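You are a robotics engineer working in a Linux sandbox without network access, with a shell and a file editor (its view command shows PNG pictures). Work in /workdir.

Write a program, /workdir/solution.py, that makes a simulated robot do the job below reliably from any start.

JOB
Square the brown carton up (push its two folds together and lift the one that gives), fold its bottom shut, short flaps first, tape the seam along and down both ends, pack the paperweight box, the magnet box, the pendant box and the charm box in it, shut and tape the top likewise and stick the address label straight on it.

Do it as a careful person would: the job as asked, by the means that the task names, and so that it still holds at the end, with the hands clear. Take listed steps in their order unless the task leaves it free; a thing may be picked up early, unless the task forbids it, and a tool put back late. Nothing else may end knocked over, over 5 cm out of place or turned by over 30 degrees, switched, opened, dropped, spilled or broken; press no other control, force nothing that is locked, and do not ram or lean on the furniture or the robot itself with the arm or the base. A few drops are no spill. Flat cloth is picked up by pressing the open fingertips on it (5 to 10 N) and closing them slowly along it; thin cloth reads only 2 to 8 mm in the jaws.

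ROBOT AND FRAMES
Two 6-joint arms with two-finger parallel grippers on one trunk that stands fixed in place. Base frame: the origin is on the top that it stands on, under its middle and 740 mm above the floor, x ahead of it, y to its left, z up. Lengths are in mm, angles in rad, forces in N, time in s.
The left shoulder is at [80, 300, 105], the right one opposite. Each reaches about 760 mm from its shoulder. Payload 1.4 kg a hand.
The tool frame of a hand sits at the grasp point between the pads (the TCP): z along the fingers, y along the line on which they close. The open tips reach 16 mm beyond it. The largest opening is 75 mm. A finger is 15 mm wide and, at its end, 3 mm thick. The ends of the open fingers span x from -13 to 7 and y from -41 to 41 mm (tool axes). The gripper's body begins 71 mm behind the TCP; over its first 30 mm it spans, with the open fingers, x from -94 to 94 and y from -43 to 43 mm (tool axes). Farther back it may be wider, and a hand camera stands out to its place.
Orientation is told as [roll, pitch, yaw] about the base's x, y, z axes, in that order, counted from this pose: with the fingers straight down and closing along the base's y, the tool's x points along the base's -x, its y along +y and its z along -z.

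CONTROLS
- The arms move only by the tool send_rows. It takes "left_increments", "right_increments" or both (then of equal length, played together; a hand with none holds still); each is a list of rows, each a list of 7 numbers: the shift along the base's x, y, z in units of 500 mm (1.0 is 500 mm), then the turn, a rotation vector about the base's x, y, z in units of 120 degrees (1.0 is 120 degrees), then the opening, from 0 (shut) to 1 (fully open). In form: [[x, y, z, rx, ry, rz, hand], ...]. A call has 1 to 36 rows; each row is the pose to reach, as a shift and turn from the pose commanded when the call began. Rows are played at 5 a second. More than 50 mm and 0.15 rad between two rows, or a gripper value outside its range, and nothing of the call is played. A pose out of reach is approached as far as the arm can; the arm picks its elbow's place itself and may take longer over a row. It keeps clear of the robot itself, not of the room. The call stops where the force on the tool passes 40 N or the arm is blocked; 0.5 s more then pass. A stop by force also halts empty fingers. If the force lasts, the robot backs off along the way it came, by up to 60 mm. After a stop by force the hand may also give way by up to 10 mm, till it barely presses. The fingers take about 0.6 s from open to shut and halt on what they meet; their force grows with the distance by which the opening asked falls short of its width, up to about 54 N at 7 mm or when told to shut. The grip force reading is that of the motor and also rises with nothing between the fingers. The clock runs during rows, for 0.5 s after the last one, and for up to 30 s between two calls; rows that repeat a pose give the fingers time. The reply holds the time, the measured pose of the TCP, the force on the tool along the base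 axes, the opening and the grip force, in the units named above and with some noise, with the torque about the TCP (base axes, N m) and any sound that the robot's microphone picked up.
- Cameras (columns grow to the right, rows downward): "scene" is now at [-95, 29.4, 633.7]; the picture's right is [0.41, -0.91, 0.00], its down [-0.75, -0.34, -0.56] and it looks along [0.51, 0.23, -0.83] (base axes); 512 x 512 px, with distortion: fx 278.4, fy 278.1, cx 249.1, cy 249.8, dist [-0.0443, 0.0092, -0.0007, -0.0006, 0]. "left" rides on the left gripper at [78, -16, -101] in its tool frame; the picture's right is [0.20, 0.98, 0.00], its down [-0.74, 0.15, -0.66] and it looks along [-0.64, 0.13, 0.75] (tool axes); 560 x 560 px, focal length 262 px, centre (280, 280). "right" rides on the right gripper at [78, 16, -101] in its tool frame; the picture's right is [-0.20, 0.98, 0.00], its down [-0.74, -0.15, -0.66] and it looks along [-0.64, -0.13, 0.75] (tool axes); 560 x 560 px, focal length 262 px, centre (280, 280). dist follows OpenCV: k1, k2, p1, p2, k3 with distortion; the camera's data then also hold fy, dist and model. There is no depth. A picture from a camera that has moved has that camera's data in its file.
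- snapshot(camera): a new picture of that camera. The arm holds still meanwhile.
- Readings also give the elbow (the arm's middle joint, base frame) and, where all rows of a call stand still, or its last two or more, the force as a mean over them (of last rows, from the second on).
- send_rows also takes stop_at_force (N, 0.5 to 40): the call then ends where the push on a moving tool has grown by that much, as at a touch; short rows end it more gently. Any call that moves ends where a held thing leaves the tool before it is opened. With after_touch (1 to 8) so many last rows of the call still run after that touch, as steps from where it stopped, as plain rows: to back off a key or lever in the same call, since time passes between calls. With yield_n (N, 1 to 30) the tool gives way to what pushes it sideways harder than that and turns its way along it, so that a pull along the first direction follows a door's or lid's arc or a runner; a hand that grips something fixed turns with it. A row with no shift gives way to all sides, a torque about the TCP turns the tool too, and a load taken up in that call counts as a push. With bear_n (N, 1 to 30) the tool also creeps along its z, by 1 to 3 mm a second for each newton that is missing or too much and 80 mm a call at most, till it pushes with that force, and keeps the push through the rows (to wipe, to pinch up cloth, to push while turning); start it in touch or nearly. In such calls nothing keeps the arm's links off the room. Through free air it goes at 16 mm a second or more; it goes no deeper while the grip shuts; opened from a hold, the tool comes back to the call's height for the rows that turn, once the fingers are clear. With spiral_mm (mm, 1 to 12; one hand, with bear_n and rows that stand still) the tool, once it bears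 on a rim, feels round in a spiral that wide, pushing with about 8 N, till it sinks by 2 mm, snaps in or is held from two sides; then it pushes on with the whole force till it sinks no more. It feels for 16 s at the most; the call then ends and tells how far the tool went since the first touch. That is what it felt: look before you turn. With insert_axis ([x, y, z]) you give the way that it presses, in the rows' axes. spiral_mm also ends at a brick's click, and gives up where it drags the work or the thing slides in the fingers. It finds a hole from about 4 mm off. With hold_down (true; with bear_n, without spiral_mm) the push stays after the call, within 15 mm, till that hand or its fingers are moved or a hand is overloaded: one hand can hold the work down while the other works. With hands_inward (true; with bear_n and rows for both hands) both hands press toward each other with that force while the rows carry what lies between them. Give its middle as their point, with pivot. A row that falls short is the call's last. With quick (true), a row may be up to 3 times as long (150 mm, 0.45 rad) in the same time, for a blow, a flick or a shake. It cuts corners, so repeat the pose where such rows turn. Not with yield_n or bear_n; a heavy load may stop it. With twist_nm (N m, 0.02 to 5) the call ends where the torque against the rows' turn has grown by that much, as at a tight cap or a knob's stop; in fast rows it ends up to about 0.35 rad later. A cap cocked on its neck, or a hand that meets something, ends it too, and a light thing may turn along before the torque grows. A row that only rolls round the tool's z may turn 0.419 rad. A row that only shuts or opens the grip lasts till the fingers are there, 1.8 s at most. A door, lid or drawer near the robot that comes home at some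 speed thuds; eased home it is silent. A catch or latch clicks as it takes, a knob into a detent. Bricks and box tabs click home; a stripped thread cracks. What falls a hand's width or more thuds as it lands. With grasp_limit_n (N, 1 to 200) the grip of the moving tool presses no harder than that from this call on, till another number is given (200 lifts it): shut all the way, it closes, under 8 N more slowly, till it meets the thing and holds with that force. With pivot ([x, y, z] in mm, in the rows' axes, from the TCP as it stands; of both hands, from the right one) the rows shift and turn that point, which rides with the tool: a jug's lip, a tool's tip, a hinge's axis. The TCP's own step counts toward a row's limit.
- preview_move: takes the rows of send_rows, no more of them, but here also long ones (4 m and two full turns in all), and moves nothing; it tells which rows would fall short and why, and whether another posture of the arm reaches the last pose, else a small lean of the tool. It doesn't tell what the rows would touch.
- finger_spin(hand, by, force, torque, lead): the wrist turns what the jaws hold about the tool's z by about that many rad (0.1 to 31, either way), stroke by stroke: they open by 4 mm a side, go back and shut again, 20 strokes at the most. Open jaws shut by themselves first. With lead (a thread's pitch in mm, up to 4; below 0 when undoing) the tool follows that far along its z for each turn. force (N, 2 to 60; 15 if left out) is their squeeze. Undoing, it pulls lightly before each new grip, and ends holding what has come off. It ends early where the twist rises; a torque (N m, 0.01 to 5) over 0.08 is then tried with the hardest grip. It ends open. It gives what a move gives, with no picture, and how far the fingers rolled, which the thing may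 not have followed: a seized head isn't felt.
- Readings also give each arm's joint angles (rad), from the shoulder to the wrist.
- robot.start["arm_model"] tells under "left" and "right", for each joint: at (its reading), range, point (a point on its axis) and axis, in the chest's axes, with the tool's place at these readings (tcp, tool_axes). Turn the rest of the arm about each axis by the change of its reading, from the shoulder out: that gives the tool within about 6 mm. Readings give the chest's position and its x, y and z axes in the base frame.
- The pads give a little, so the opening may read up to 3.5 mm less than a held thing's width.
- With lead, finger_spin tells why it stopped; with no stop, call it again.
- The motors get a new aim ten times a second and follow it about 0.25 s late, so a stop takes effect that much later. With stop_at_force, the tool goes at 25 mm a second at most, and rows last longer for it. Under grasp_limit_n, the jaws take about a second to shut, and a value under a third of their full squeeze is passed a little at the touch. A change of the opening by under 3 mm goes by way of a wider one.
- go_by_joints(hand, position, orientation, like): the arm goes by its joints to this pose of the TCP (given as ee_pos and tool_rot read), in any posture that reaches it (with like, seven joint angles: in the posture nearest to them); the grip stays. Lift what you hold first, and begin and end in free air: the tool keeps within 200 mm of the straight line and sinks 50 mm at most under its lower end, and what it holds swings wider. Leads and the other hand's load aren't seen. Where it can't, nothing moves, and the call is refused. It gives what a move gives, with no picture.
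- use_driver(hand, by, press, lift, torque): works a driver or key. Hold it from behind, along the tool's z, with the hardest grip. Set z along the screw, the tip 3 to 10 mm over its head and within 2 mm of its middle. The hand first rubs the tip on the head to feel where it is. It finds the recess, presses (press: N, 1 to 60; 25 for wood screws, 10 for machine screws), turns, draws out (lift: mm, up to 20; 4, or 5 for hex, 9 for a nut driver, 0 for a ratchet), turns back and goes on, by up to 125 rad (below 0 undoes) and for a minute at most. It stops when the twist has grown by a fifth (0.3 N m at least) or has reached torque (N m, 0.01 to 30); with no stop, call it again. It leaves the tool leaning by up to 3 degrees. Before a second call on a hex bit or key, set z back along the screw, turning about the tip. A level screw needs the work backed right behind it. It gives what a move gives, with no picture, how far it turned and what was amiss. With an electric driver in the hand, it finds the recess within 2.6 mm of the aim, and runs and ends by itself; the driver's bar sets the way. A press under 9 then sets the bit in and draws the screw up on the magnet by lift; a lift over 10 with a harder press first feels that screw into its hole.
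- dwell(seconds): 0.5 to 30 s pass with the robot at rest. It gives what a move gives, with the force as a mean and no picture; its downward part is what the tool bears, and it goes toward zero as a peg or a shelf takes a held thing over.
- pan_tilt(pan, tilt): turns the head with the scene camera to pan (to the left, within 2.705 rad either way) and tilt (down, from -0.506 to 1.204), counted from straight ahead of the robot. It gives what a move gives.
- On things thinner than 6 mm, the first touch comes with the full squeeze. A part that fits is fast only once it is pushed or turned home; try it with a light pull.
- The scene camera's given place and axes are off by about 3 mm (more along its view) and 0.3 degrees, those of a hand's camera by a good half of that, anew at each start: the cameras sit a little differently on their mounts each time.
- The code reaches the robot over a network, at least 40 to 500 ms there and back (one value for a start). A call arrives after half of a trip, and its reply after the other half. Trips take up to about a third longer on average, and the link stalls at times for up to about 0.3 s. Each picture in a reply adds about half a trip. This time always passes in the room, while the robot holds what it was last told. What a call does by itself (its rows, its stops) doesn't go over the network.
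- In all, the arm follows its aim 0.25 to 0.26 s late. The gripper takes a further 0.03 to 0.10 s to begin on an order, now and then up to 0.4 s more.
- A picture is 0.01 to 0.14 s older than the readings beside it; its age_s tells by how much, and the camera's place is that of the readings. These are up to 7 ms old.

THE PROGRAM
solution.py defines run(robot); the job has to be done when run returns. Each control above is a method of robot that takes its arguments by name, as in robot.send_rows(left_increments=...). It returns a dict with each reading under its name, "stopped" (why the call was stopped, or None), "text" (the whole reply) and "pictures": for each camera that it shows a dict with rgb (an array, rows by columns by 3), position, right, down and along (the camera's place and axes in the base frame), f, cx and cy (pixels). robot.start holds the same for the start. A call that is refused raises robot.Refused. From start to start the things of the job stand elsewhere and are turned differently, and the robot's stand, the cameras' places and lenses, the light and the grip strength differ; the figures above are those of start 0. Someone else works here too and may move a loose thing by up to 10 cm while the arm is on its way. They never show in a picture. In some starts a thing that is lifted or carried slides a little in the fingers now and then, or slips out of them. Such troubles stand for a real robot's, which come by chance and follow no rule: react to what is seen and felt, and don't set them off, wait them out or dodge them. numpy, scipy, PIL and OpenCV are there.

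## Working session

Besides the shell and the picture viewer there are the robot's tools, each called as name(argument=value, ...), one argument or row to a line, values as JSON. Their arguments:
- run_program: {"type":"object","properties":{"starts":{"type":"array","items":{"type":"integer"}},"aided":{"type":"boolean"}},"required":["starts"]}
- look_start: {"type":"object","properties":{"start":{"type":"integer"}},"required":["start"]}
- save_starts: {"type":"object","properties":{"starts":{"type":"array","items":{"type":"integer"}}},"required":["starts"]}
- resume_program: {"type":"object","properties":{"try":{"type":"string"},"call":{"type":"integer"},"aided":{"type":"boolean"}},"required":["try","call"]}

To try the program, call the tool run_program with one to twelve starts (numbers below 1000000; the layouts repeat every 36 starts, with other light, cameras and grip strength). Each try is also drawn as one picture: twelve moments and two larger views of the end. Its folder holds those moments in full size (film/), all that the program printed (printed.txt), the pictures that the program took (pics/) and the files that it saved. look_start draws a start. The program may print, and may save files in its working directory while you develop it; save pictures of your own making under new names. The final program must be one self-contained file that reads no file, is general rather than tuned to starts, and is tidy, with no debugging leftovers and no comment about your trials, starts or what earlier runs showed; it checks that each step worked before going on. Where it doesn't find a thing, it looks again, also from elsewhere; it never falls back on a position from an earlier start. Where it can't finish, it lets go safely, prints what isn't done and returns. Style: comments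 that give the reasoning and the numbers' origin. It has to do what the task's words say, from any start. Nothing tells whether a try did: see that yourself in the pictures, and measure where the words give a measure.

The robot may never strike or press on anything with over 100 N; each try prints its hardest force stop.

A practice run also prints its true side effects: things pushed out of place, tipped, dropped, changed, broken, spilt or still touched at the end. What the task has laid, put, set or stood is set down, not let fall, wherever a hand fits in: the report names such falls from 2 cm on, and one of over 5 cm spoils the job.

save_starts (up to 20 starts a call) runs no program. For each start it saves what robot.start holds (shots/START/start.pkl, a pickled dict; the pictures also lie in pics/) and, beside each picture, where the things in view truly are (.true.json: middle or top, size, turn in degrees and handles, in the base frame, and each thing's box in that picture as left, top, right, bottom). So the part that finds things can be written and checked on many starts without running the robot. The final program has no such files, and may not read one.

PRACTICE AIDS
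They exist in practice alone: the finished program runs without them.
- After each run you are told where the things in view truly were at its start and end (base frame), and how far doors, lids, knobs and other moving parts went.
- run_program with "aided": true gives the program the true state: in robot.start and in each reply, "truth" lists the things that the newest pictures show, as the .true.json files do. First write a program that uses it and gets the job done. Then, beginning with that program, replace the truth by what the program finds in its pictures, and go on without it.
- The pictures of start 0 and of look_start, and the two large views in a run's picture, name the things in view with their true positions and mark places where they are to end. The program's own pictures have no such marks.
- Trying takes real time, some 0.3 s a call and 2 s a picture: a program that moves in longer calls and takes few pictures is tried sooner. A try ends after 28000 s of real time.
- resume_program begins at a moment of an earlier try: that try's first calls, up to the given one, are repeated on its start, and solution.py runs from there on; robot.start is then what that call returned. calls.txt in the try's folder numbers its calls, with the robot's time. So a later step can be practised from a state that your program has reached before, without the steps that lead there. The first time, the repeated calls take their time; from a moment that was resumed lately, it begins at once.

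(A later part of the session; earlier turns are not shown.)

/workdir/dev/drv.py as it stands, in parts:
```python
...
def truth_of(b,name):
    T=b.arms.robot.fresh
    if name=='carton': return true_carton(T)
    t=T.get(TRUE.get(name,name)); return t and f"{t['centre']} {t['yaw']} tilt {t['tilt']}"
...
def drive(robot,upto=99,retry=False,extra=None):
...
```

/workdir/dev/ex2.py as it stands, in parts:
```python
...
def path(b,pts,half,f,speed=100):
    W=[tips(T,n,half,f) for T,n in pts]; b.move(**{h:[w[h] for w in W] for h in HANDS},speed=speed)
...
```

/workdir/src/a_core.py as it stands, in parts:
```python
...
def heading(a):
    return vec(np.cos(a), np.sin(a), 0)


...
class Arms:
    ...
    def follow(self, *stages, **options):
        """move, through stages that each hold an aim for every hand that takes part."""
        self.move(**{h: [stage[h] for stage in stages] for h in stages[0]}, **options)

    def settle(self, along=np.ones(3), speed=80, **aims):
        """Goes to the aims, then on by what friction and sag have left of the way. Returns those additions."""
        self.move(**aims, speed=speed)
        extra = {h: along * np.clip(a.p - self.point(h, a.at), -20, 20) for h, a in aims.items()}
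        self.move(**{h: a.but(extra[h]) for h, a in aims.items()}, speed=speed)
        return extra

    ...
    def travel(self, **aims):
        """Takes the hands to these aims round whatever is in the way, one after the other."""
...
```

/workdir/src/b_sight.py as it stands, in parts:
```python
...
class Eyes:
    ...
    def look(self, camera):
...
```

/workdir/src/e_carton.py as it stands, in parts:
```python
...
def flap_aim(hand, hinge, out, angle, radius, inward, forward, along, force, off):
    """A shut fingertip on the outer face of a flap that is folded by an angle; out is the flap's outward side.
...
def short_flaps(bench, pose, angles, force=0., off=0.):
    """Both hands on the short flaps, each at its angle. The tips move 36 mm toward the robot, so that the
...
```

View /workdir/pics/m.png

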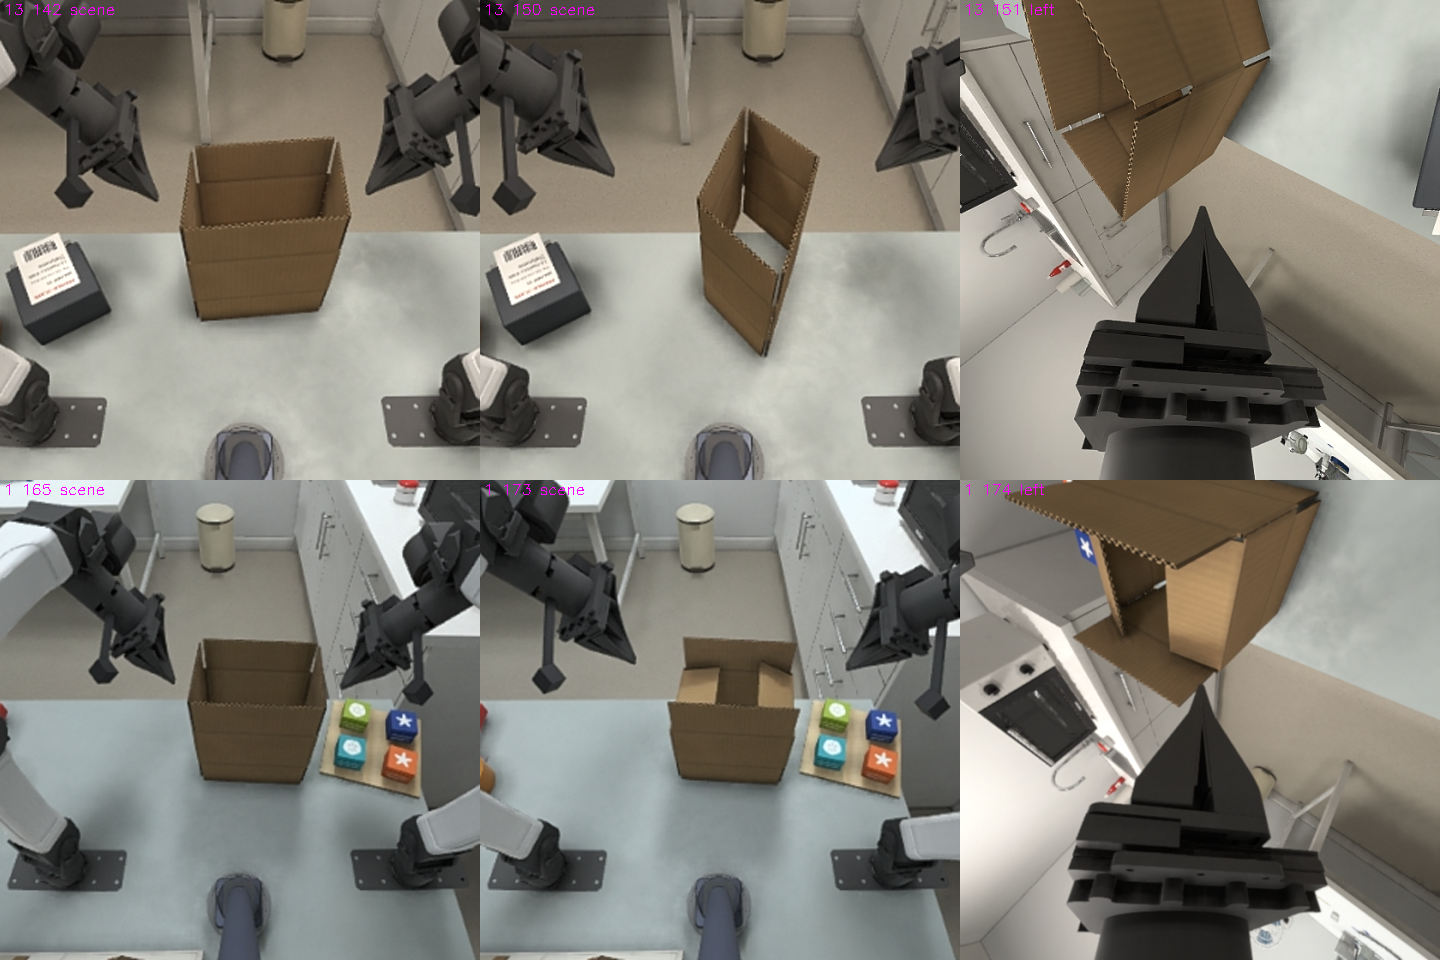

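```bash
cd /workdir; grep -n "def " dev/ex[2-7].py | cut -c1-150; sed -n 1,60p runs/046*/solution.py | cut -c1-220
cat > solution.py <<'E'
import sys; sys.path.insert(0,'/workdir/dev')
from drv import *
def x(b):
    arms,pose=b.arms,b.pose['carton']
    arms.travel(**short_flaps(b,pose,0,off=24))
    for angle,force in ((0,0),(0,1),(10,2),(20,2),(32,2),(45,2.5),(70,2.5)):
        arms.follow(short_flaps(b,pose,angle,force),speed=70); b.eyes.look('scene'); print('   ',angle,truth_of(b,'carton'))
def run(robot): drive(robot,extra=x)
E
```

```text
dev/ex2.py:3:def true_box(b,cam='scene',say=True):
dev/ex2.py:18:def tips(T,n,half,f,R=SQ): return {h:Aim(T+s*half*n,R[h],0,-s*f*n) for h,s in zip(HANDS,(1,-1))}
dev/ex2.py:19:def take(b,T,n,half,f=5):
dev/ex2.py:24:def path(b,pts,half,f,speed=100):
dev/ex2.py:26:def let_go(b,T,n,half):
dev/ex2.py:28:def rep(b):
dev/ex2.py:30:def rollA(b,f=6,bias=18):
dev/ex2.py:33:    def N(rho): return unit(207*Y+bias*(turn(-rho*DEG*Y)@UP))
dev/ex2.py:39:def slide(b,to,z=135,f=4):
dev/ex2.py:43:def shorts(b,top=115,hold=10,zh=47):
dev/ex2.py:45:    def at(phi,f=0,off=0,rho=48):
dev/ex2.py:52:    def go(*ws,**k): b.move(**{h:[w[h] for w in ws] for h in HANDS},**k)
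dev/ex2.py:58:def leaned(h,a,want=.12):
dev/ex2.py:64:def yaw_by_flap(b,to):
dev/ex2.py:66:    def at(C,a,g): return Aim(C+71.5*heading(a)+212*UP,down(a-np.pi/2,50*DEG),g)
dev/ex2.py:71:def longs(b,top=95,f=3.5):
dev/ex2.py:73:    def at(phi,f=0,off=0,rho=48):
dev/ex2.py:80:    def go(*ws,**k): b.move(**{h:[w[h] for w in ws] for h in HANDS},**k)
dev/ex3.py:2:def upright(b,say=True):
dev/ex3.py:4:def long_aim(h,C,a,phi,f=0,off=0,rho=50,along=0):
dev/ex3.py:9:def longs2(b):
dev/ex3.py:22:def holder(C,a,f=10,along=70): return Aim(C+along*heading(a)+2*UP,down(a+25*DEG,20*DEG),60,-f*UP)
dev/ex3.py:23:def take_gun(b):
dev/ex3.py:29:def gun_at(P,a,beta,f=0*X):
dev/ex3.py:31:def true_roller(b):
dev/ex3.py:34:def cal13(b):
dev/ex3.py:37:def longs2(b):
dev/ex3.py:52:def overfold(b,tops=(135,150,165,178)):
dev/ex3.py:54:    def at(phi,f=0,off=0):
dev/ex3.py:61:    def go(*ws,**k): b.move(**{h:[w[h] for w in ws] for h in HANDS},**k)
dev/ex3.py:66:def longs(b,top=95,f=3.5):
dev/ex3.py:68:    def at(*x,**k): return {h:long_aim(h,C,a,*x,**k) for h in HANDS}
dev/ex3.py:69:    def go(*ws,**k): b.move(**{h:[w[h] for w in ws] for h in HANDS},**k)
dev/ex4.py:3:def press_more(b):
dev/ex4.py:5:    def at(*x,**k): return {h:long_aim(h,C,a,*x,**k) for h in HANDS}
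dev/ex4.py:6:    def go(*ws,**k): b.move(**{h:[w[h] for w in ws] for h in HANDS},**k)
dev/ex4.py:9:def hold(b,f=12):
dev/ex4.py:12:def take_gun(b):
dev/ex4.py:17:def recal(b):
dev/ex4.py:19:def gun_at(P,a,beta,f=0*X,at=vec(169,33,-2)):
dev/ex4.py:21:def gun_rep(b,tag=''):
dev/ex4.py:25:def gun_at(P,a,beta,f=0*X,at=vec(181,32,-2)):
dev/ex4.py:27:def gun_rep(b,tag=''):
dev/ex4.py:31:def yaw_by_flap(b,to,end):
dev/ex4.py:33:    def at(C,a,g): return Aim(C+71.5*heading(a)+212*UP,down(a-np.pi/2,50*DEG),g)
dev/ex4.py:38:def longs(b):
dev/ex4.py:40:    def at(*x,**k): return {h:long_aim(h,C,a,*x,**k) for h in HANDS}
dev/ex4.py:41:    def go(*ws,**k): b.move(**{h:[w[h] for w in ws] for h in HANDS},**k)
dev/ex4.py:45:def tape1(b):
dev/ex4.py:61:def holder(C,a,f=14,along=30,back=0): return Aim(C+along*heading(a)+2*UP,down(a+45*DEG,20*DEG),75,-f*UP-back*heading(a))
dev/ex4.py:62:def heard(b): return 'rip' in b.reply['text']
dev/ex4.py:63:def heard(b): return [l for l in b.reply['text'].split('\n') if l.startswith('heard')]
dev/ex4.py:64:def tape2(b,rep=gun_rep):
dev/ex4.py:67:    def now(): return ((b.point('left',b.aim['left'].at)-C)@M)[::2]
dev/ex5.py:2:def clamp(T,a,phi,half,f,sl=None,gap=40,lift=0):
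dev/ex5.py:8:def go(b,*ws,**k): b.move(**{h:[w[h] for w in ws] for h in HANDS},**k)
dev/ex5.py:9:def flip(b,f=7,to=(315,-15,3)):
dev/ex6.py:2:def box(b,say=True):
dev/ex6.py:4:def swing(b,to,a1,lean=0):
dev/ex6.py:7:    def at(t,g):
dev/ex6.py:13:def pick(b,name,deep=13,off=8):
dev/ex6.py:14:    def aim():
dev/ex6.py:20:def where(b,name,C,a):
dev/ex6.py:23:def put(b,name,s,x0,x1,z=45):
dev/ex6.py:25:    def at(x,y,z,g=0): return Aim(C*vec(1,1,0)+x*e+s*y*n+z*UP,down(a-s*np.pi/2),g)
dev/ex6.py:31:def fold_aim(h,C,out,half,zh,phi,f,off,rho,inw,fw,along):
dev/ex6.py:35:def shorts2(b):
dev/ex6.py:37:    def at(phi,f=0,off=0,far=140):
dev/ex6.py:46:def longs3(b):
dev/ex6.py:48:    def at(h,phi,f=0,off=0): return fold_aim(h,C,n if h=='left' else -n,71.5,0,phi,f,off,52,np.interp(phi,(0,90),(50,42)),10 if h=='righ
dev/ex6.py:57:def longs3(b):
dev/ex6.py:59:    def at(h,phi,f=0,off=0): return fold_aim(h,C,n if h=='left' else -n,71.5,0,phi,f,off,52,np.interp(phi,(0,90),(50,42)),10 if h=='righ
dev/ex7.py:2:def gun_in_hand(b):
dev/ex7.py:8:def tape(b,at):
dev/ex7.py:11:    def now(): return ((b.point('left',at)-C)@M).round()
dev/ex7.py:12:    def say(t): print('  ',t,now(),heard(b),b.force('left'))
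dev/ex7.py:33:def gun_back(b):
dev/ex7.py:36:def settle(b,h,aim,times=1,axes=np.eye(3)):
dev/ex7.py:38:def holder(C,a,f=16,along=40,gap=40,back=0,lean=10): return Aim(C+along*heading(a),down(a+35*DEG,lean*DEG),gap,-f*UP-back*heading(a))
dev/ex7.py:39:def tape(b,at):
dev/ex7.py:46:    def now(): return ((b.point('left',at)-C)@M).round()
dev/ex7.py:47:    def say(t): print('  ',t,now(),heard(b),b.force('left'))
dev/ex7.py:73:def eye(h,target,yaw,dist,lean=0,gap=75):
dev/ex7.py:76:def side_grip(P,f,s,pitch,gap,push=0*X):
dev/ex7.py:80:def lab(b,tag='',cam='scene'):
dev/ex7.py:82:def labb(b,C,a,tag='',cam='scene'):
import sys; sys.path.insert(0,'/workdir/dev')
from ex4 import *
@guard
def run(robot):
    b=begin(robot,Arms,(45,'pressed'))
    press_more(b); hold(b); take_gun(b)
    C,a=upright(b); e=heading(a)
    b.travel(left=gun_at(C-140*e-55*UP,a,100)); true_box(b); true_roller(b); show(b); snap(b,'left'); snap(b,'right'); ck(b,'gun')
```

resume_program(
  try="082_start13",
  call=139,
  aided=true,
)

```text
start 13: the program ran to its end; ended at 240 s after 16 calls; force stops 0; side effects: order carton right bottom is still touched; order carton left bottom is still touched; order carton back bottom is still touched; picture: runs/083_start13/film.png
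truly, at the start (base frame, mm): brown carton middle [247.0, -187.0, 2.0], turned 98.0 degrees; paperweight box middle [182.0, -502.0, 28.0], turned -129.0 degrees; brown carton inside top [292.0, -181.0, 74.0], turned 98.0 degrees; magnet box middle [115.0, -576.0, 28.0], turned -137.0 degrees; pendant box middle [257.0, -568.0, 28.0], turned -134.0 degrees; charm box middle [190.0, -643.0, 28.0], turned -126.0 degrees; address label middle [277.0, 312.0, 75.0], turned 121.0 degrees; brown carton left bottom flap middle [333.0, -205.0, 8.0], turned to 0.0 degrees (shut 90.0, open 0.0); label feeder middle [254.0, 299.0, 38.0], turned 121.0 degrees; brown carton front bottom flap middle [333.0, -175.0, 2.0], turned to 0.0 degrees (shut 90.0, open 0.0); brown carton left wall middle [252.0, -217.0, 8.0], turned to 2.0 degrees (shut 90.0, open 0.0); brown carton left top flap middle [170.0, -229.0, 8.0], turned to 0.0 degrees (shut 90.0, open 0.0); brown carton front top flap middle [162.0, -199.0, 2.0], turned to 0.0 degrees (shut 90.0, open 0.0); red tape gun middle [208.0, 115.0, 29.0], turned -175.0 degrees; brown carton back bottom flap middle [313.0, -37.0, 11.0], turned to 0.0 degrees (shut 90.0, open 0.0); brown carton back wall middle [228.0, -49.0, 11.0], turned to 178.0 degrees (shut 90.0, open 0.0)
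truly, at the end (base frame, mm): brown carton middle [356.0, -43.0, 122.0], turned 135.0 degrees; paperweight box middle [182.0, -502.0, 28.0], turned -129.0 degrees; brown carton inside top [305.0, -94.0, 166.0], turned 135.0 degrees; magnet box middle [115.0, -576.0, 28.0], turned -137.0 degrees; charm box middle [190.0, -643.0, 28.0], turned -126.0 degrees; address label middle [277.0, 312.0, 75.0], turned 121.0 degrees; brown carton right bottom flap middle [215.0, 41.0, 204.0], turned to 2.6 degrees (shut 90.0, open 0.0); brown carton back bottom flap middle [216.0, -18.0, 208.0], turned to -1.0 degrees (shut 90.0, open 0.0); brown carton left bottom flap middle [357.0, -100.0, 204.0], turned to 3.3 degrees (shut 90.0, open 0.0); brown carton front bottom flap middle [356.0, -42.0, 208.0], turned to -1.5 degrees (shut 90.0, open 0.0); brown carton right wall middle [215.0, 42.0, 121.0], turned to 32.9 degrees (shut 90.0, open 0.0); brown carton back wall middle [216.0, -17.0, 122.0], turned to 147.1 degrees (shut 90.0, open 0.0); brown carton left wall middle [356.0, -102.0, 122.0], turned to 32.9 degrees (shut 90.0, open 0.0); brown carton left top flap middle [357.0, -102.0, 39.0], turned to 1.2 degrees (shut 90.0, open 0.0); brown carton back top flap middle [216.0, -17.0, 35.0], turned to -0.1 degrees (shut 90.0, open 0.0); label feeder middle [254.0, 299.0, 38.0], turned 121.0 degrees
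truly, parts that move: brown carton left bottom flap turns from 90 (shut) to 0 (open) degrees: 0 at the start, 0 to 7.4 on the way, 3.3 at the end; brown carton front bottom flap turns from 90 (shut) to 0 (open) degrees: 0 at the start, -1.5 to 0.7 on the way, -1.5 at the end; brown carton left wall turns from 90 (shut) to 0 (open) degrees: 2 at the start, 2 to 135 on the way, 32.9 at the end; brown carton left top flap turns from 90 (shut) to 0 (open) degrees: 0 at the start, 0 to 6.1 on the way, 1.2 at the end; brown carton front top flap turns from 90 (shut) to 0 (open) degrees: 0 at the start, 0 to 0.1 on the way, 0 at the end; brown carton back bottom flap turns from 90 (shut) to 0 (open) degrees: 0 at the start, -1.5 to 0 on the way, -1 at the end; brown carton back wall turns from 90 (shut) to 0 (open) degrees: 178 at the start, 45 to 178 on the way, 147.1 at the end; brown carton back top flap turns from 90 (shut) to 0 (open) degrees: 0 at the start, -0.1 to 0.6 on the way, -0.1 at the end
```

```bash
cd /workdir; cat runs/083*/log.txt | cut -c1-200
```

```text
resumed /workdir/runs/082_start13/ck_225.6.pkl 0.2828427124745627
140 228s  L [283 107 224] off[-0 4 -0] 1d F[-0 1 0] g0
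141 230s  R [298 -160 222] off[1 -4 -2] 9d F[-1 -0 -0] g0
142 231s  L [281 83 225] off[-4 3 1] 1d F[-2 1 -2] g0 R [293 -135 222] off[-3 -3 -2] 5d F[-1 -1 -1] g0
    0 [299. -29. 122.] a=-85 ez=[   0.    0. -100.] th=83 
144 233s  L [283 80 226] off[-2 1 2] 1d F[-2 1 -2] g0 R [294 -133 224] off[-2 -1 -0] 5d F[-1 -1 -1] g0
    0 [299. -29. 122.] a=-85 ez=[   0.    0. -100.] th=83 
146 234s  L [281 70 225] off[-2 1 1] 1d F[0 2 -1] g0 R [291 -122 224] off[-2 0 0] 4d F[-2 -2 -2] g0
    10 [300. -26. 122.] a=-83 ez=[  -0.    0. -100.] th=81 lb=6 rb=6
148 235s  L [278 63 221] off[-2 3 -0] 0d F[-1 3 -1] g0 R [287 -115 220] off[-2 -2 -1] 3d F[-0 -3 -1] g0
    20 [298. -26. 122.] a=-71 ez=[  -0.   -0. -100.] th=68 lb=7 rb=8
150 236s  L [273 52 215] off[-4 2 -1] 1d F[-2 3 -3] g0 R [282 -105 215] off[-3 -2 -1] 1d F[-2 -2 -2] g0
    32 [297. -29. 122.] a=-59 ez=[  -0.   -0. -100.] th=51 lb=5 rb=6
152 238s  L [271 43 210] off[-3 3 1] 0d F[-1 3 -1] g0 R [279 -97 208] off[-1 -3 -1] 0d F[-2 -2 1] g0
    45 [291. -31. 121.] a=-55 ez=[  -0.   -1. -100.] th=41 lb=3 rb=4
154 239s  L [264 34 193] off[-3 6 3] 1d F[0 0 1] g0 R [275 -86 188] off[3 -4 -2] 1d F[3 -1 3] g0
    70 [286. -30. 122.] a=-45 ez=[  -0.   -1. -100.] th=33 lb=3 rb=3
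```

```bash
cd /workdir; cat > solution.py <<'E'
import sys; sys.path.insert(0,'/workdir/dev')
from drv import *
def x(b):
    arms,pose=b.arms,vec(299,-29,95*DEG)
    def sf(angle,force=0,off=0):
        return {h: flap_aim(h, at(pose, SIDE[h] * LONG / 2, 0, ON_FLAPS - 5), SIDE[h] * heading(pose[2]), angle, 60, np.interp(angle,(0,90),(62,24)), 0, -10, force, off) for h in HANDS}
    arms.travel(**sf(0,off=24)); arms.settle(**sf(0,off=8))
    for angle,force in ((0,1),(10,2),(20,2),(32,2),(45,2.5),(70,2.5)):
        arms.follow(sf(angle,force),speed=70); b.eyes.look('scene'); print('   ',angle,truth_of(b,'carton'))
def run(robot): drive(robot,extra=x)
E
```

```text
(no output)
```

resume_program(
  try="082_start13",
  call=139,
  aided=true,
)

```text
start 13: the program ran to its end; ended at 241 s after 16 calls; force stops 0; side effects: order carton left bottom is still touched; order carton right bottom is still touched; picture: runs/084_start13/film.png
truly, at the start (base frame, mm): brown carton middle [247.0, -187.0, 2.0], turned 98.0 degrees; paperweight box middle [182.0, -502.0, 28.0], turned -129.0 degrees; brown carton inside top [292.0, -181.0, 74.0], turned 98.0 degrees; magnet box middle [115.0, -576.0, 28.0], turned -137.0 degrees; pendant box middle [257.0, -568.0, 28.0], turned -134.0 degrees; charm box middle [190.0, -643.0, 28.0], turned -126.0 degrees; address label middle [277.0, 312.0, 75.0], turned 121.0 degrees; brown carton left bottom flap middle [333.0, -205.0, 8.0], turned to 0.0 degrees (shut 90.0, open 0.0); label feeder middle [254.0, 299.0, 38.0], turned 121.0 degrees; brown carton front bottom flap middle [333.0, -175.0, 2.0], turned to 0.0 degrees (shut 90.0, open 0.0); brown carton left wall middle [252.0, -217.0,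 8.0], turned to 2.0 degrees (shut 90.0, open 0.0); brown carton left top flap middle [170.0, -229.0, 8.0], turned to 0.0 degrees (shut 90.0, open 0.0); brown carton front top flap middle [162.0, -199.0, 2.0], turned to 0.0 degrees (shut 90.0, open 0.0); red tape gun middle [208.0, 115.0, 29.0], turned -175.0 degrees; brown carton back bottom flap middle [313.0, -37.0, 11.0], turned to 0.0 degrees (shut 90.0, open 0.0); brown carton back wall middle [228.0, -49.0, 11.0], turned to 178.0 degrees (shut 90.0, open 0.0)
truly, at the end (base frame, mm): brown carton middle [372.0, -29.0, 121.0], turned 95.0 degrees; paperweight box middle [182.0, -502.0, 28.0], turned -129.0 degrees; brown carton inside top [300.0, -35.0, 166.0], turned 95.0 degrees; magnet box middle [115.0, -576.0, 28.0], turned -137.0 degrees; charm box middle [190.0, -643.0, 28.0], turned -126.0 degrees; address label middle [277.0, 312.0, 75.0], turned 121.0 degrees; brown carton right bottom flap middle [292.0, 42.0, 187.0], turned to 57.6 degrees (shut 90.0, open 0.0); brown carton left bottom flap middle [308.0, -100.0, 187.0], turned to 58.2 degrees (shut 90.0, open 0.0); brown carton back bottom flap middle [226.0, -29.0, 208.0], turned to -2.7 degrees (shut 90.0, open 0.0); brown carton front bottom flap middle [374.0, -29.0, 208.0], turned to -2.8 degrees (shut 90.0, open 0.0); brown carton right wall middle [292.0, 72.0, 121.0], turned to 85.3 degrees (shut 90.0, open 0.0); brown carton left wall middle [308.0, -131.0, 121.0], turned to 85.3 degrees (shut 90.0, open 0.0); brown carton back wall middle [228.0, -29.0, 121.0], turned to 94.7 degrees (shut 90.0, open 0.0); brown carton right top flap middle [292.0, 72.0, 39.0], turned to -0.1 degrees (shut 90.0, open 0.0); brown carton back top flap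 middle [228.0, -29.0, 35.0], turned to 0.3 degrees (shut 90.0, open 0.0); brown carton front top flap middle [372.0, -29.0, 35.0], turned to 0.2 degrees (shut 90.0, open 0.0)
truly, parts that move: brown carton left bottom flap turns from 90 (shut) to 0 (open) degrees: 0 at the start, 0 to 58.2 on the way, 58.2 at the end; brown carton front bottom flap turns from 90 (shut) to 0 (open) degrees: 0 at the start, -2.8 to 0.7 on the way, -2.8 at the end; brown carton left wall turns from 90 (shut) to 0 (open) degrees: 2 at the start, 2 to 85.3 on the way, 85.3 at the end; brown carton left top flap turns from 90 (shut) to 0 (open) degrees: 0 at the start, 0 to 0 on the way, 0 at the end; brown carton front top flap turns from 90 (shut) to 0 (open) degrees: 0 at the start, 0 to 0.2 on the way, 0.2 at the end; brown carton back bottom flap turns from 90 (shut) to 0 (open) degrees: 0 at the start, -2.7 to 0 on the way, -2.7 at the end; brown carton back wall turns from 90 (shut) to 0 (open) degrees: 178 at the start, 94.7 to 178 on the way, 94.7 at the end; brown carton right bottom flap turns from 90 (shut) to 0 (open) degrees: 0 at the start, 0 to 57.6 on the way, 57.6 at the end
```

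```bash
cd /workdir; cat runs/084*/log.txt | cut -c1-200
```

```text
resumed /workdir/runs/082_start13/ck_225.6.pkl 0.2828427124745627
140 228s  L [279 102 230] off[1 3 1] 1d F[-0 2 1] g0
141 231s  R [302 -162 231] off[2 -3 2] 17d F[1 0 1] g0
142 232s  L [281 84 230] off[1 0 1] 0d F[2 2 1] g0 R [298 -146 228] off[-1 -3 -1] 10d F[-3 0 -2] g0
143 233s  L [280 84 229] off[2 1 2] 0d F[2 -0 2] g0 R [297 -143 228] off[-2 -2 -2] 9d F[-2 0 -1] g0
144 234s  L [280 74 232] off[0 -1 3] 1d F[3 2 1] g0 R [296 -136 228] off[-3 -1 -1] 6d F[-2 0 -1] g0
    0 [299. -29. 122.] a=-85 ez=[   0.    0. -100.] th=83 
146 236s  L [279 65 229] off[-2 1 1] 1d F[-2 2 -1] g0 R [295 -125 229] off[-3 -1 1] 2d F[-3 -2 -2] g0
    10 [299. -30. 122.] a=-85 ez=[  -0.    0. -100.] th=83 lb=7 rb=7
148 237s  L [278 56 228] off[-3 2 1] 1d F[-4 3 -2] g0 R [295 -116 228] off[-2 -2 1] 1d F[-1 -3 -1] g0
    20 [299. -30. 121.] a=-85 ez=[  -0.    0. -100.] th=83 lb=14 rb=15
150 238s  L [278 44 224] off[-4 2 2] 1d F[-3 3 -1] g0 R [295 -104 224] off[-0 -2 2] 1d F[-2 -3 1] g0
    32 [299. -29. 121.] a=-84 ez=[   0.    0. -100.] th=83 lb=26 rb=25
152 240s  L [278 34 217] off[-6 2 3] 1d F[-3 5 0] g0 R [295 -93 217] off[1 -2 3] 1d F[-1 -4 1] g0
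    45 [299. -29. 121.] a=-85 ez=[   0.    0. -100.] th=83 lb=36 rb=36
154 241s  L [281 17 200] off[-4 1 7] 1d F[-4 4 1] g0 R [293 -77 199] off[0 -1 6] 2d F[-2 -2 2] g0
    70 [300. -29. 121.] a=-85 ez=[   0.    0. -100.] th=85 bb=-3 fb=-3 lb=58 rb=58
```

```bash
cd /workdir; sed -n 52,66p dev/ex3.py | cut -c1-260; sed -n 31,46p dev/ex6.py | cut -c1-260; cat runs/04[34]*/log.txt | grep -v ">>" | head -40 | cut -c1-170
```

```text
def overfold(b,tops=(135,150,165,178)):
    C,R=true_box(b); n=R[:,0]*np.sign(R[1,0]); a=angle_of(n)-np.pi/2
    def at(phi,f=0,off=0):
        W={}; p=phi*DEG; rho=np.interp(phi,(0,90,150),(55,50,45))
        for h,s in zip(HANDS,(1,-1)):
            out=s*np.cos(p)*n+np.sin(p)*UP; P=C+s*101.5*n+47*UP+rho*(-s*np.sin(p)*n+np.cos(p)*UP)+(4+off)*out-(np.interp(phi,(0,90),(10,22)))*heading(a)
            inw=np.interp(phi,(0,90,135,170),(50,18,0,-10))*DEG; fw=np.interp(phi,(0,60,90,135),(35,20,8,0) if h=='right' else (0,0,0,0))*DEG
            z=unit(-UP-s*n*np.tan(inw)+heading(a)*np.tan(fw)); W[h]=Aim(P,frame(z,-heading(a)),0,-f*out)
        return W
    def go(*ws,**k): b.move(**{h:[w[h] for w in ws] for h in HANDS},**k)
    b.move(**at(0,0,22),by_joints=True); go(at(0,0),at(20,2),at(45,2.5),at(70,2.5),at(90,2.5),at(115,2.5),speed=70); rep(b)
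    for t in tops:
        go(at(t,3),speed=70); rep(b); show(b); go(at(t-25),at(100),at(70),speed=70); true_box(b); go(at(100),at(t-15,2),speed=70)
    go(at(120),at(100),at(70),at(30,0,30)); rep(b)
def longs(b,top=95,f=3.5):
def fold_aim(h,C,out,half,zh,phi,f,off,rho,inw,fw,along):
    t=np.cross(UP,out); t=t*np.sign(t@heading(bearing(h,C)-(25*DEG if h=='right' else -25*DEG))); p=phi*DEG
    face=np.cos(p)*out+np.sin(p)*UP; P=C+half*out+zh*UP+rho*(-np.sin(p)*out+np.cos(p)*UP)+(4+off)*face+along*t
    return Aim(P,frame(-UP-out*np.tan(inw*DEG)+t*np.tan(fw*DEG),-t),0,-f*face)
def shorts2(b):
    C,a=box(b); e=heading(a); b.blocks['carton']=Block(C,a,207,147,C[2]+72)
    def at(phi,f=0,off=0,far=140):
        W={}
        for h,s in zip(HANDS,(1,-1)):
            p=min(phi,far) if h=='left' else phi
            W[h]=fold_aim(h,C,s*e,101.5,-3,p,f,off,np.interp(p,(0,90,150),(55,50,45)),np.interp(p,(0,90,135,170),(30,18,0,-10)),0,-np.interp(p,(0,70),(15,36)))
        return W
    b.travel(**at(0,0,22)); go(b,at(0,0),at(20,2),at(45,2.5),at(70,2.5),at(90,2.5),at(115,2.5),speed=70); rep(b)
    go(b,at(140,3),speed=70); rep(b); show(b); go(b,at(155,3),at(172,3),speed=70); rep(b); show(b)
    go(b,at(140),at(100),at(70),at(30,0,30)); box(b)
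def longs3(b):
   BOX [318. -94. 122.] ex [  -2. -100.    0.] ez [   0.   -0. -100.] th 87 
   BOX [315. -89. 121.] ex [  -2. -100.    0.] ez [   0.   -0. -100.] th 87 bt=3 lb=100 rb=96
    tips in box [-44.  17. -38.] [ 53.  11. -33.] F [-2.1  0.8  0.2] [1.4 2.  3. ]
   BOX [316. -89. 121.] ex [  -2. -100.   -0.] ez [   0.    0. -100.] th 87 lb=120 rb=111
    tips in box [-52.  17. -25.] [ 62.  13. -17.] F [ 1.2 -4.2  3.9] [-0.6  1.6 -0.2]
 [91]  l at [299.8 -36.9 145.9] off [ 2.5 -8.9  7.1] [-9.1 -6.1 -0. ] F [ 1.2 -4.2  3.9] gap 0.0
 [91]  r at [ 301.3 -151.1  138.6] off [ 6.2  8.8 -0.2] [ 3.1 -2.1 -0.1] F [-0.6  1.6 -0.2] gap 0.1
   BOX [315. -91. 122.] ex [  -4. -100.    0.] ez [   0.   -0. -100.] th 87 lb=63 rb=67
   BOX [315. -91. 122.] ex [  -3. -100.   -0.] ez [  -0.    0. -100.] th 87 lb=130 rb=125
    tips in box [-64.  18. -16.] [ 70.  17. -12.] F [-1.6 -0.7  0.8] [-1.1  2.7  1. ]
 [96]  l at [299.9 -26.6 137.6] off [ 2.4 -8.2  5.8] [-10.2  -7.    0. ] F [-1.6 -0.7  0.8] gap 0.0
 [96]  r at [ 296.4 -160.8  133.8] off [1.4 8.6 2.1] [ 3.  -1.6 -0.1] F [-1.1  2.7  1. ] gap 0.1
   BOX [315. -92. 122.] ex [  -4. -100.    0.] ez [   0.   -0. -100.] th 87 lb=70 rb=68
   BOX [317. -95. 122.] ex [  -3. -100.   -0.] ez [   0.    0. -100.] th 86 lb=144 rb=146
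    tips in box [-78.  17.  -6.] [80. 17. -9.] F [ 0.  -2.4  1.2] [2.1 4.9 2.5]
 [101]  l at [301.8 -16.8 127.8] off [ 4.1 -8.9  1.5] [-11.5  -7.8   0.2] F [ 0.  -2.4  1.2] gap 0.0
 [101]  r at [ 297.2 -174.8  130.6] off [2.5 5.1 4.2] [ 2.6 -2.5  0.2] F [2.1 4.9 2.5] gap 0.1
   BOX [316. -95. 122.] ex [  -4. -100.    0.] ez [   0.   -0. -100.] th 87 lb=77 rb=78
   BOX [317. -97. 122.] ex [  -3. -100.    0.] ez [   0.   -0. -100.] th 87 lb=155 rb=164
    tips in box [-91.  18.  -5.] [88. 19. -6.] F [ 3.1 -6.3  4.2] [-0.1  3.   2.1]
 [106]  l at [301.7  -5.8 126.6] off [ 3.9 -7.8  2.8] [-11.   -8.4  -0.2] F [ 3.1 -6.3  4.2] gap 0.0
 [106]  r at [ 295.9 -184.9  127.6] off [1.3 4.9 3.7] [ 2.2 -2.1 -0.1] F [-0.1  3.   2.1] gap 0.1
   BOX [316. -96. 122.] ex [  -2. -100.    0.] ez [   0.   -0. -100.] th 87 lb=95 rb=96
   BOX [316. -96. 122.] ex [  -3. -100.   -0.] ez [   0.    0. -100.] th 87 lb=84 rb=87
    tips in box [-105.   13. -107.] [ 103.   10. -110.] F [ 6.  -3.1  3.7] [-0.5  1.7 -0.3]
CHECKPOINT shorts call 111 t 147.6
   BOX [316. -96. 122.] ex [  -3. -100.   -0.] ez [   0.    0. -100.] th 87 lb=84 rb=87
 [116]  l at [388.8 -97.4 216.9] off [0.8 0.9 4.9] [-0.5 -0.5 -0.1] F [-5.8  5.2  0.7] gap 2.6
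   BOX [302. -93. 124.] ex [100.   0.   3.] ez [   3.   -0. -100.] th 87 lb=84 rb=87
    tips in box [  4. -70. -97.] [   4.  177. -123.] F [ 1.1  5.7 -0.9] [ 0.8  0.6 -0.6]
 [118]  l at [303.3 -23.1 221.1] off [3.3 5.4 9.1] [-0.4 -1.4 -0. ] F [ 1.1  5.7 -0.9] gap 2.6
   BOX [304. -92. 122.] ex [100.   1.   0.] ez [   0.    0. -100.] th 87 lb=84 rb=87
    tips in box [ -58.  -61. -128.] [  -1.  177. -126.] F [ 0.7  0.9 -2.4] [-0.2  0.8 -1.9]
CHECKPOINT yawed call 121 t 163.8
   BOX [304. -92. 122.] ex [100.   1.   0.] ez [   0.    0. -100.] th 87 lb=84 rb=87
   BOX [ 334. -104.  169.] ex [ 99.  -4. -16.] ez [-15. -64. -76.] th 87 fb=-2 lb=84 rb=87
    tips in box [-39. -69. -69.] [-20.  75.  12.] F [-2.2 10.8 -4.5] [ 0.3 -9.5  2.7]
   BOX [333. -99. 151.] ex [ 98.  -2. -19.] ez [-15. -72. -68.] th 88 fb=12 lb=84 rb=87
    tips in box [-41. -63. -68.] [-20.  75.  12.] F [-5.4 15.8 -7.2] [ -1.6 -12.5   0.1]
   BOX [340. -88. 117.] ex [ 98.   0. -18.] ez [-10. -82. -57.] th 90 fb=33 lb=85 rb=87
```

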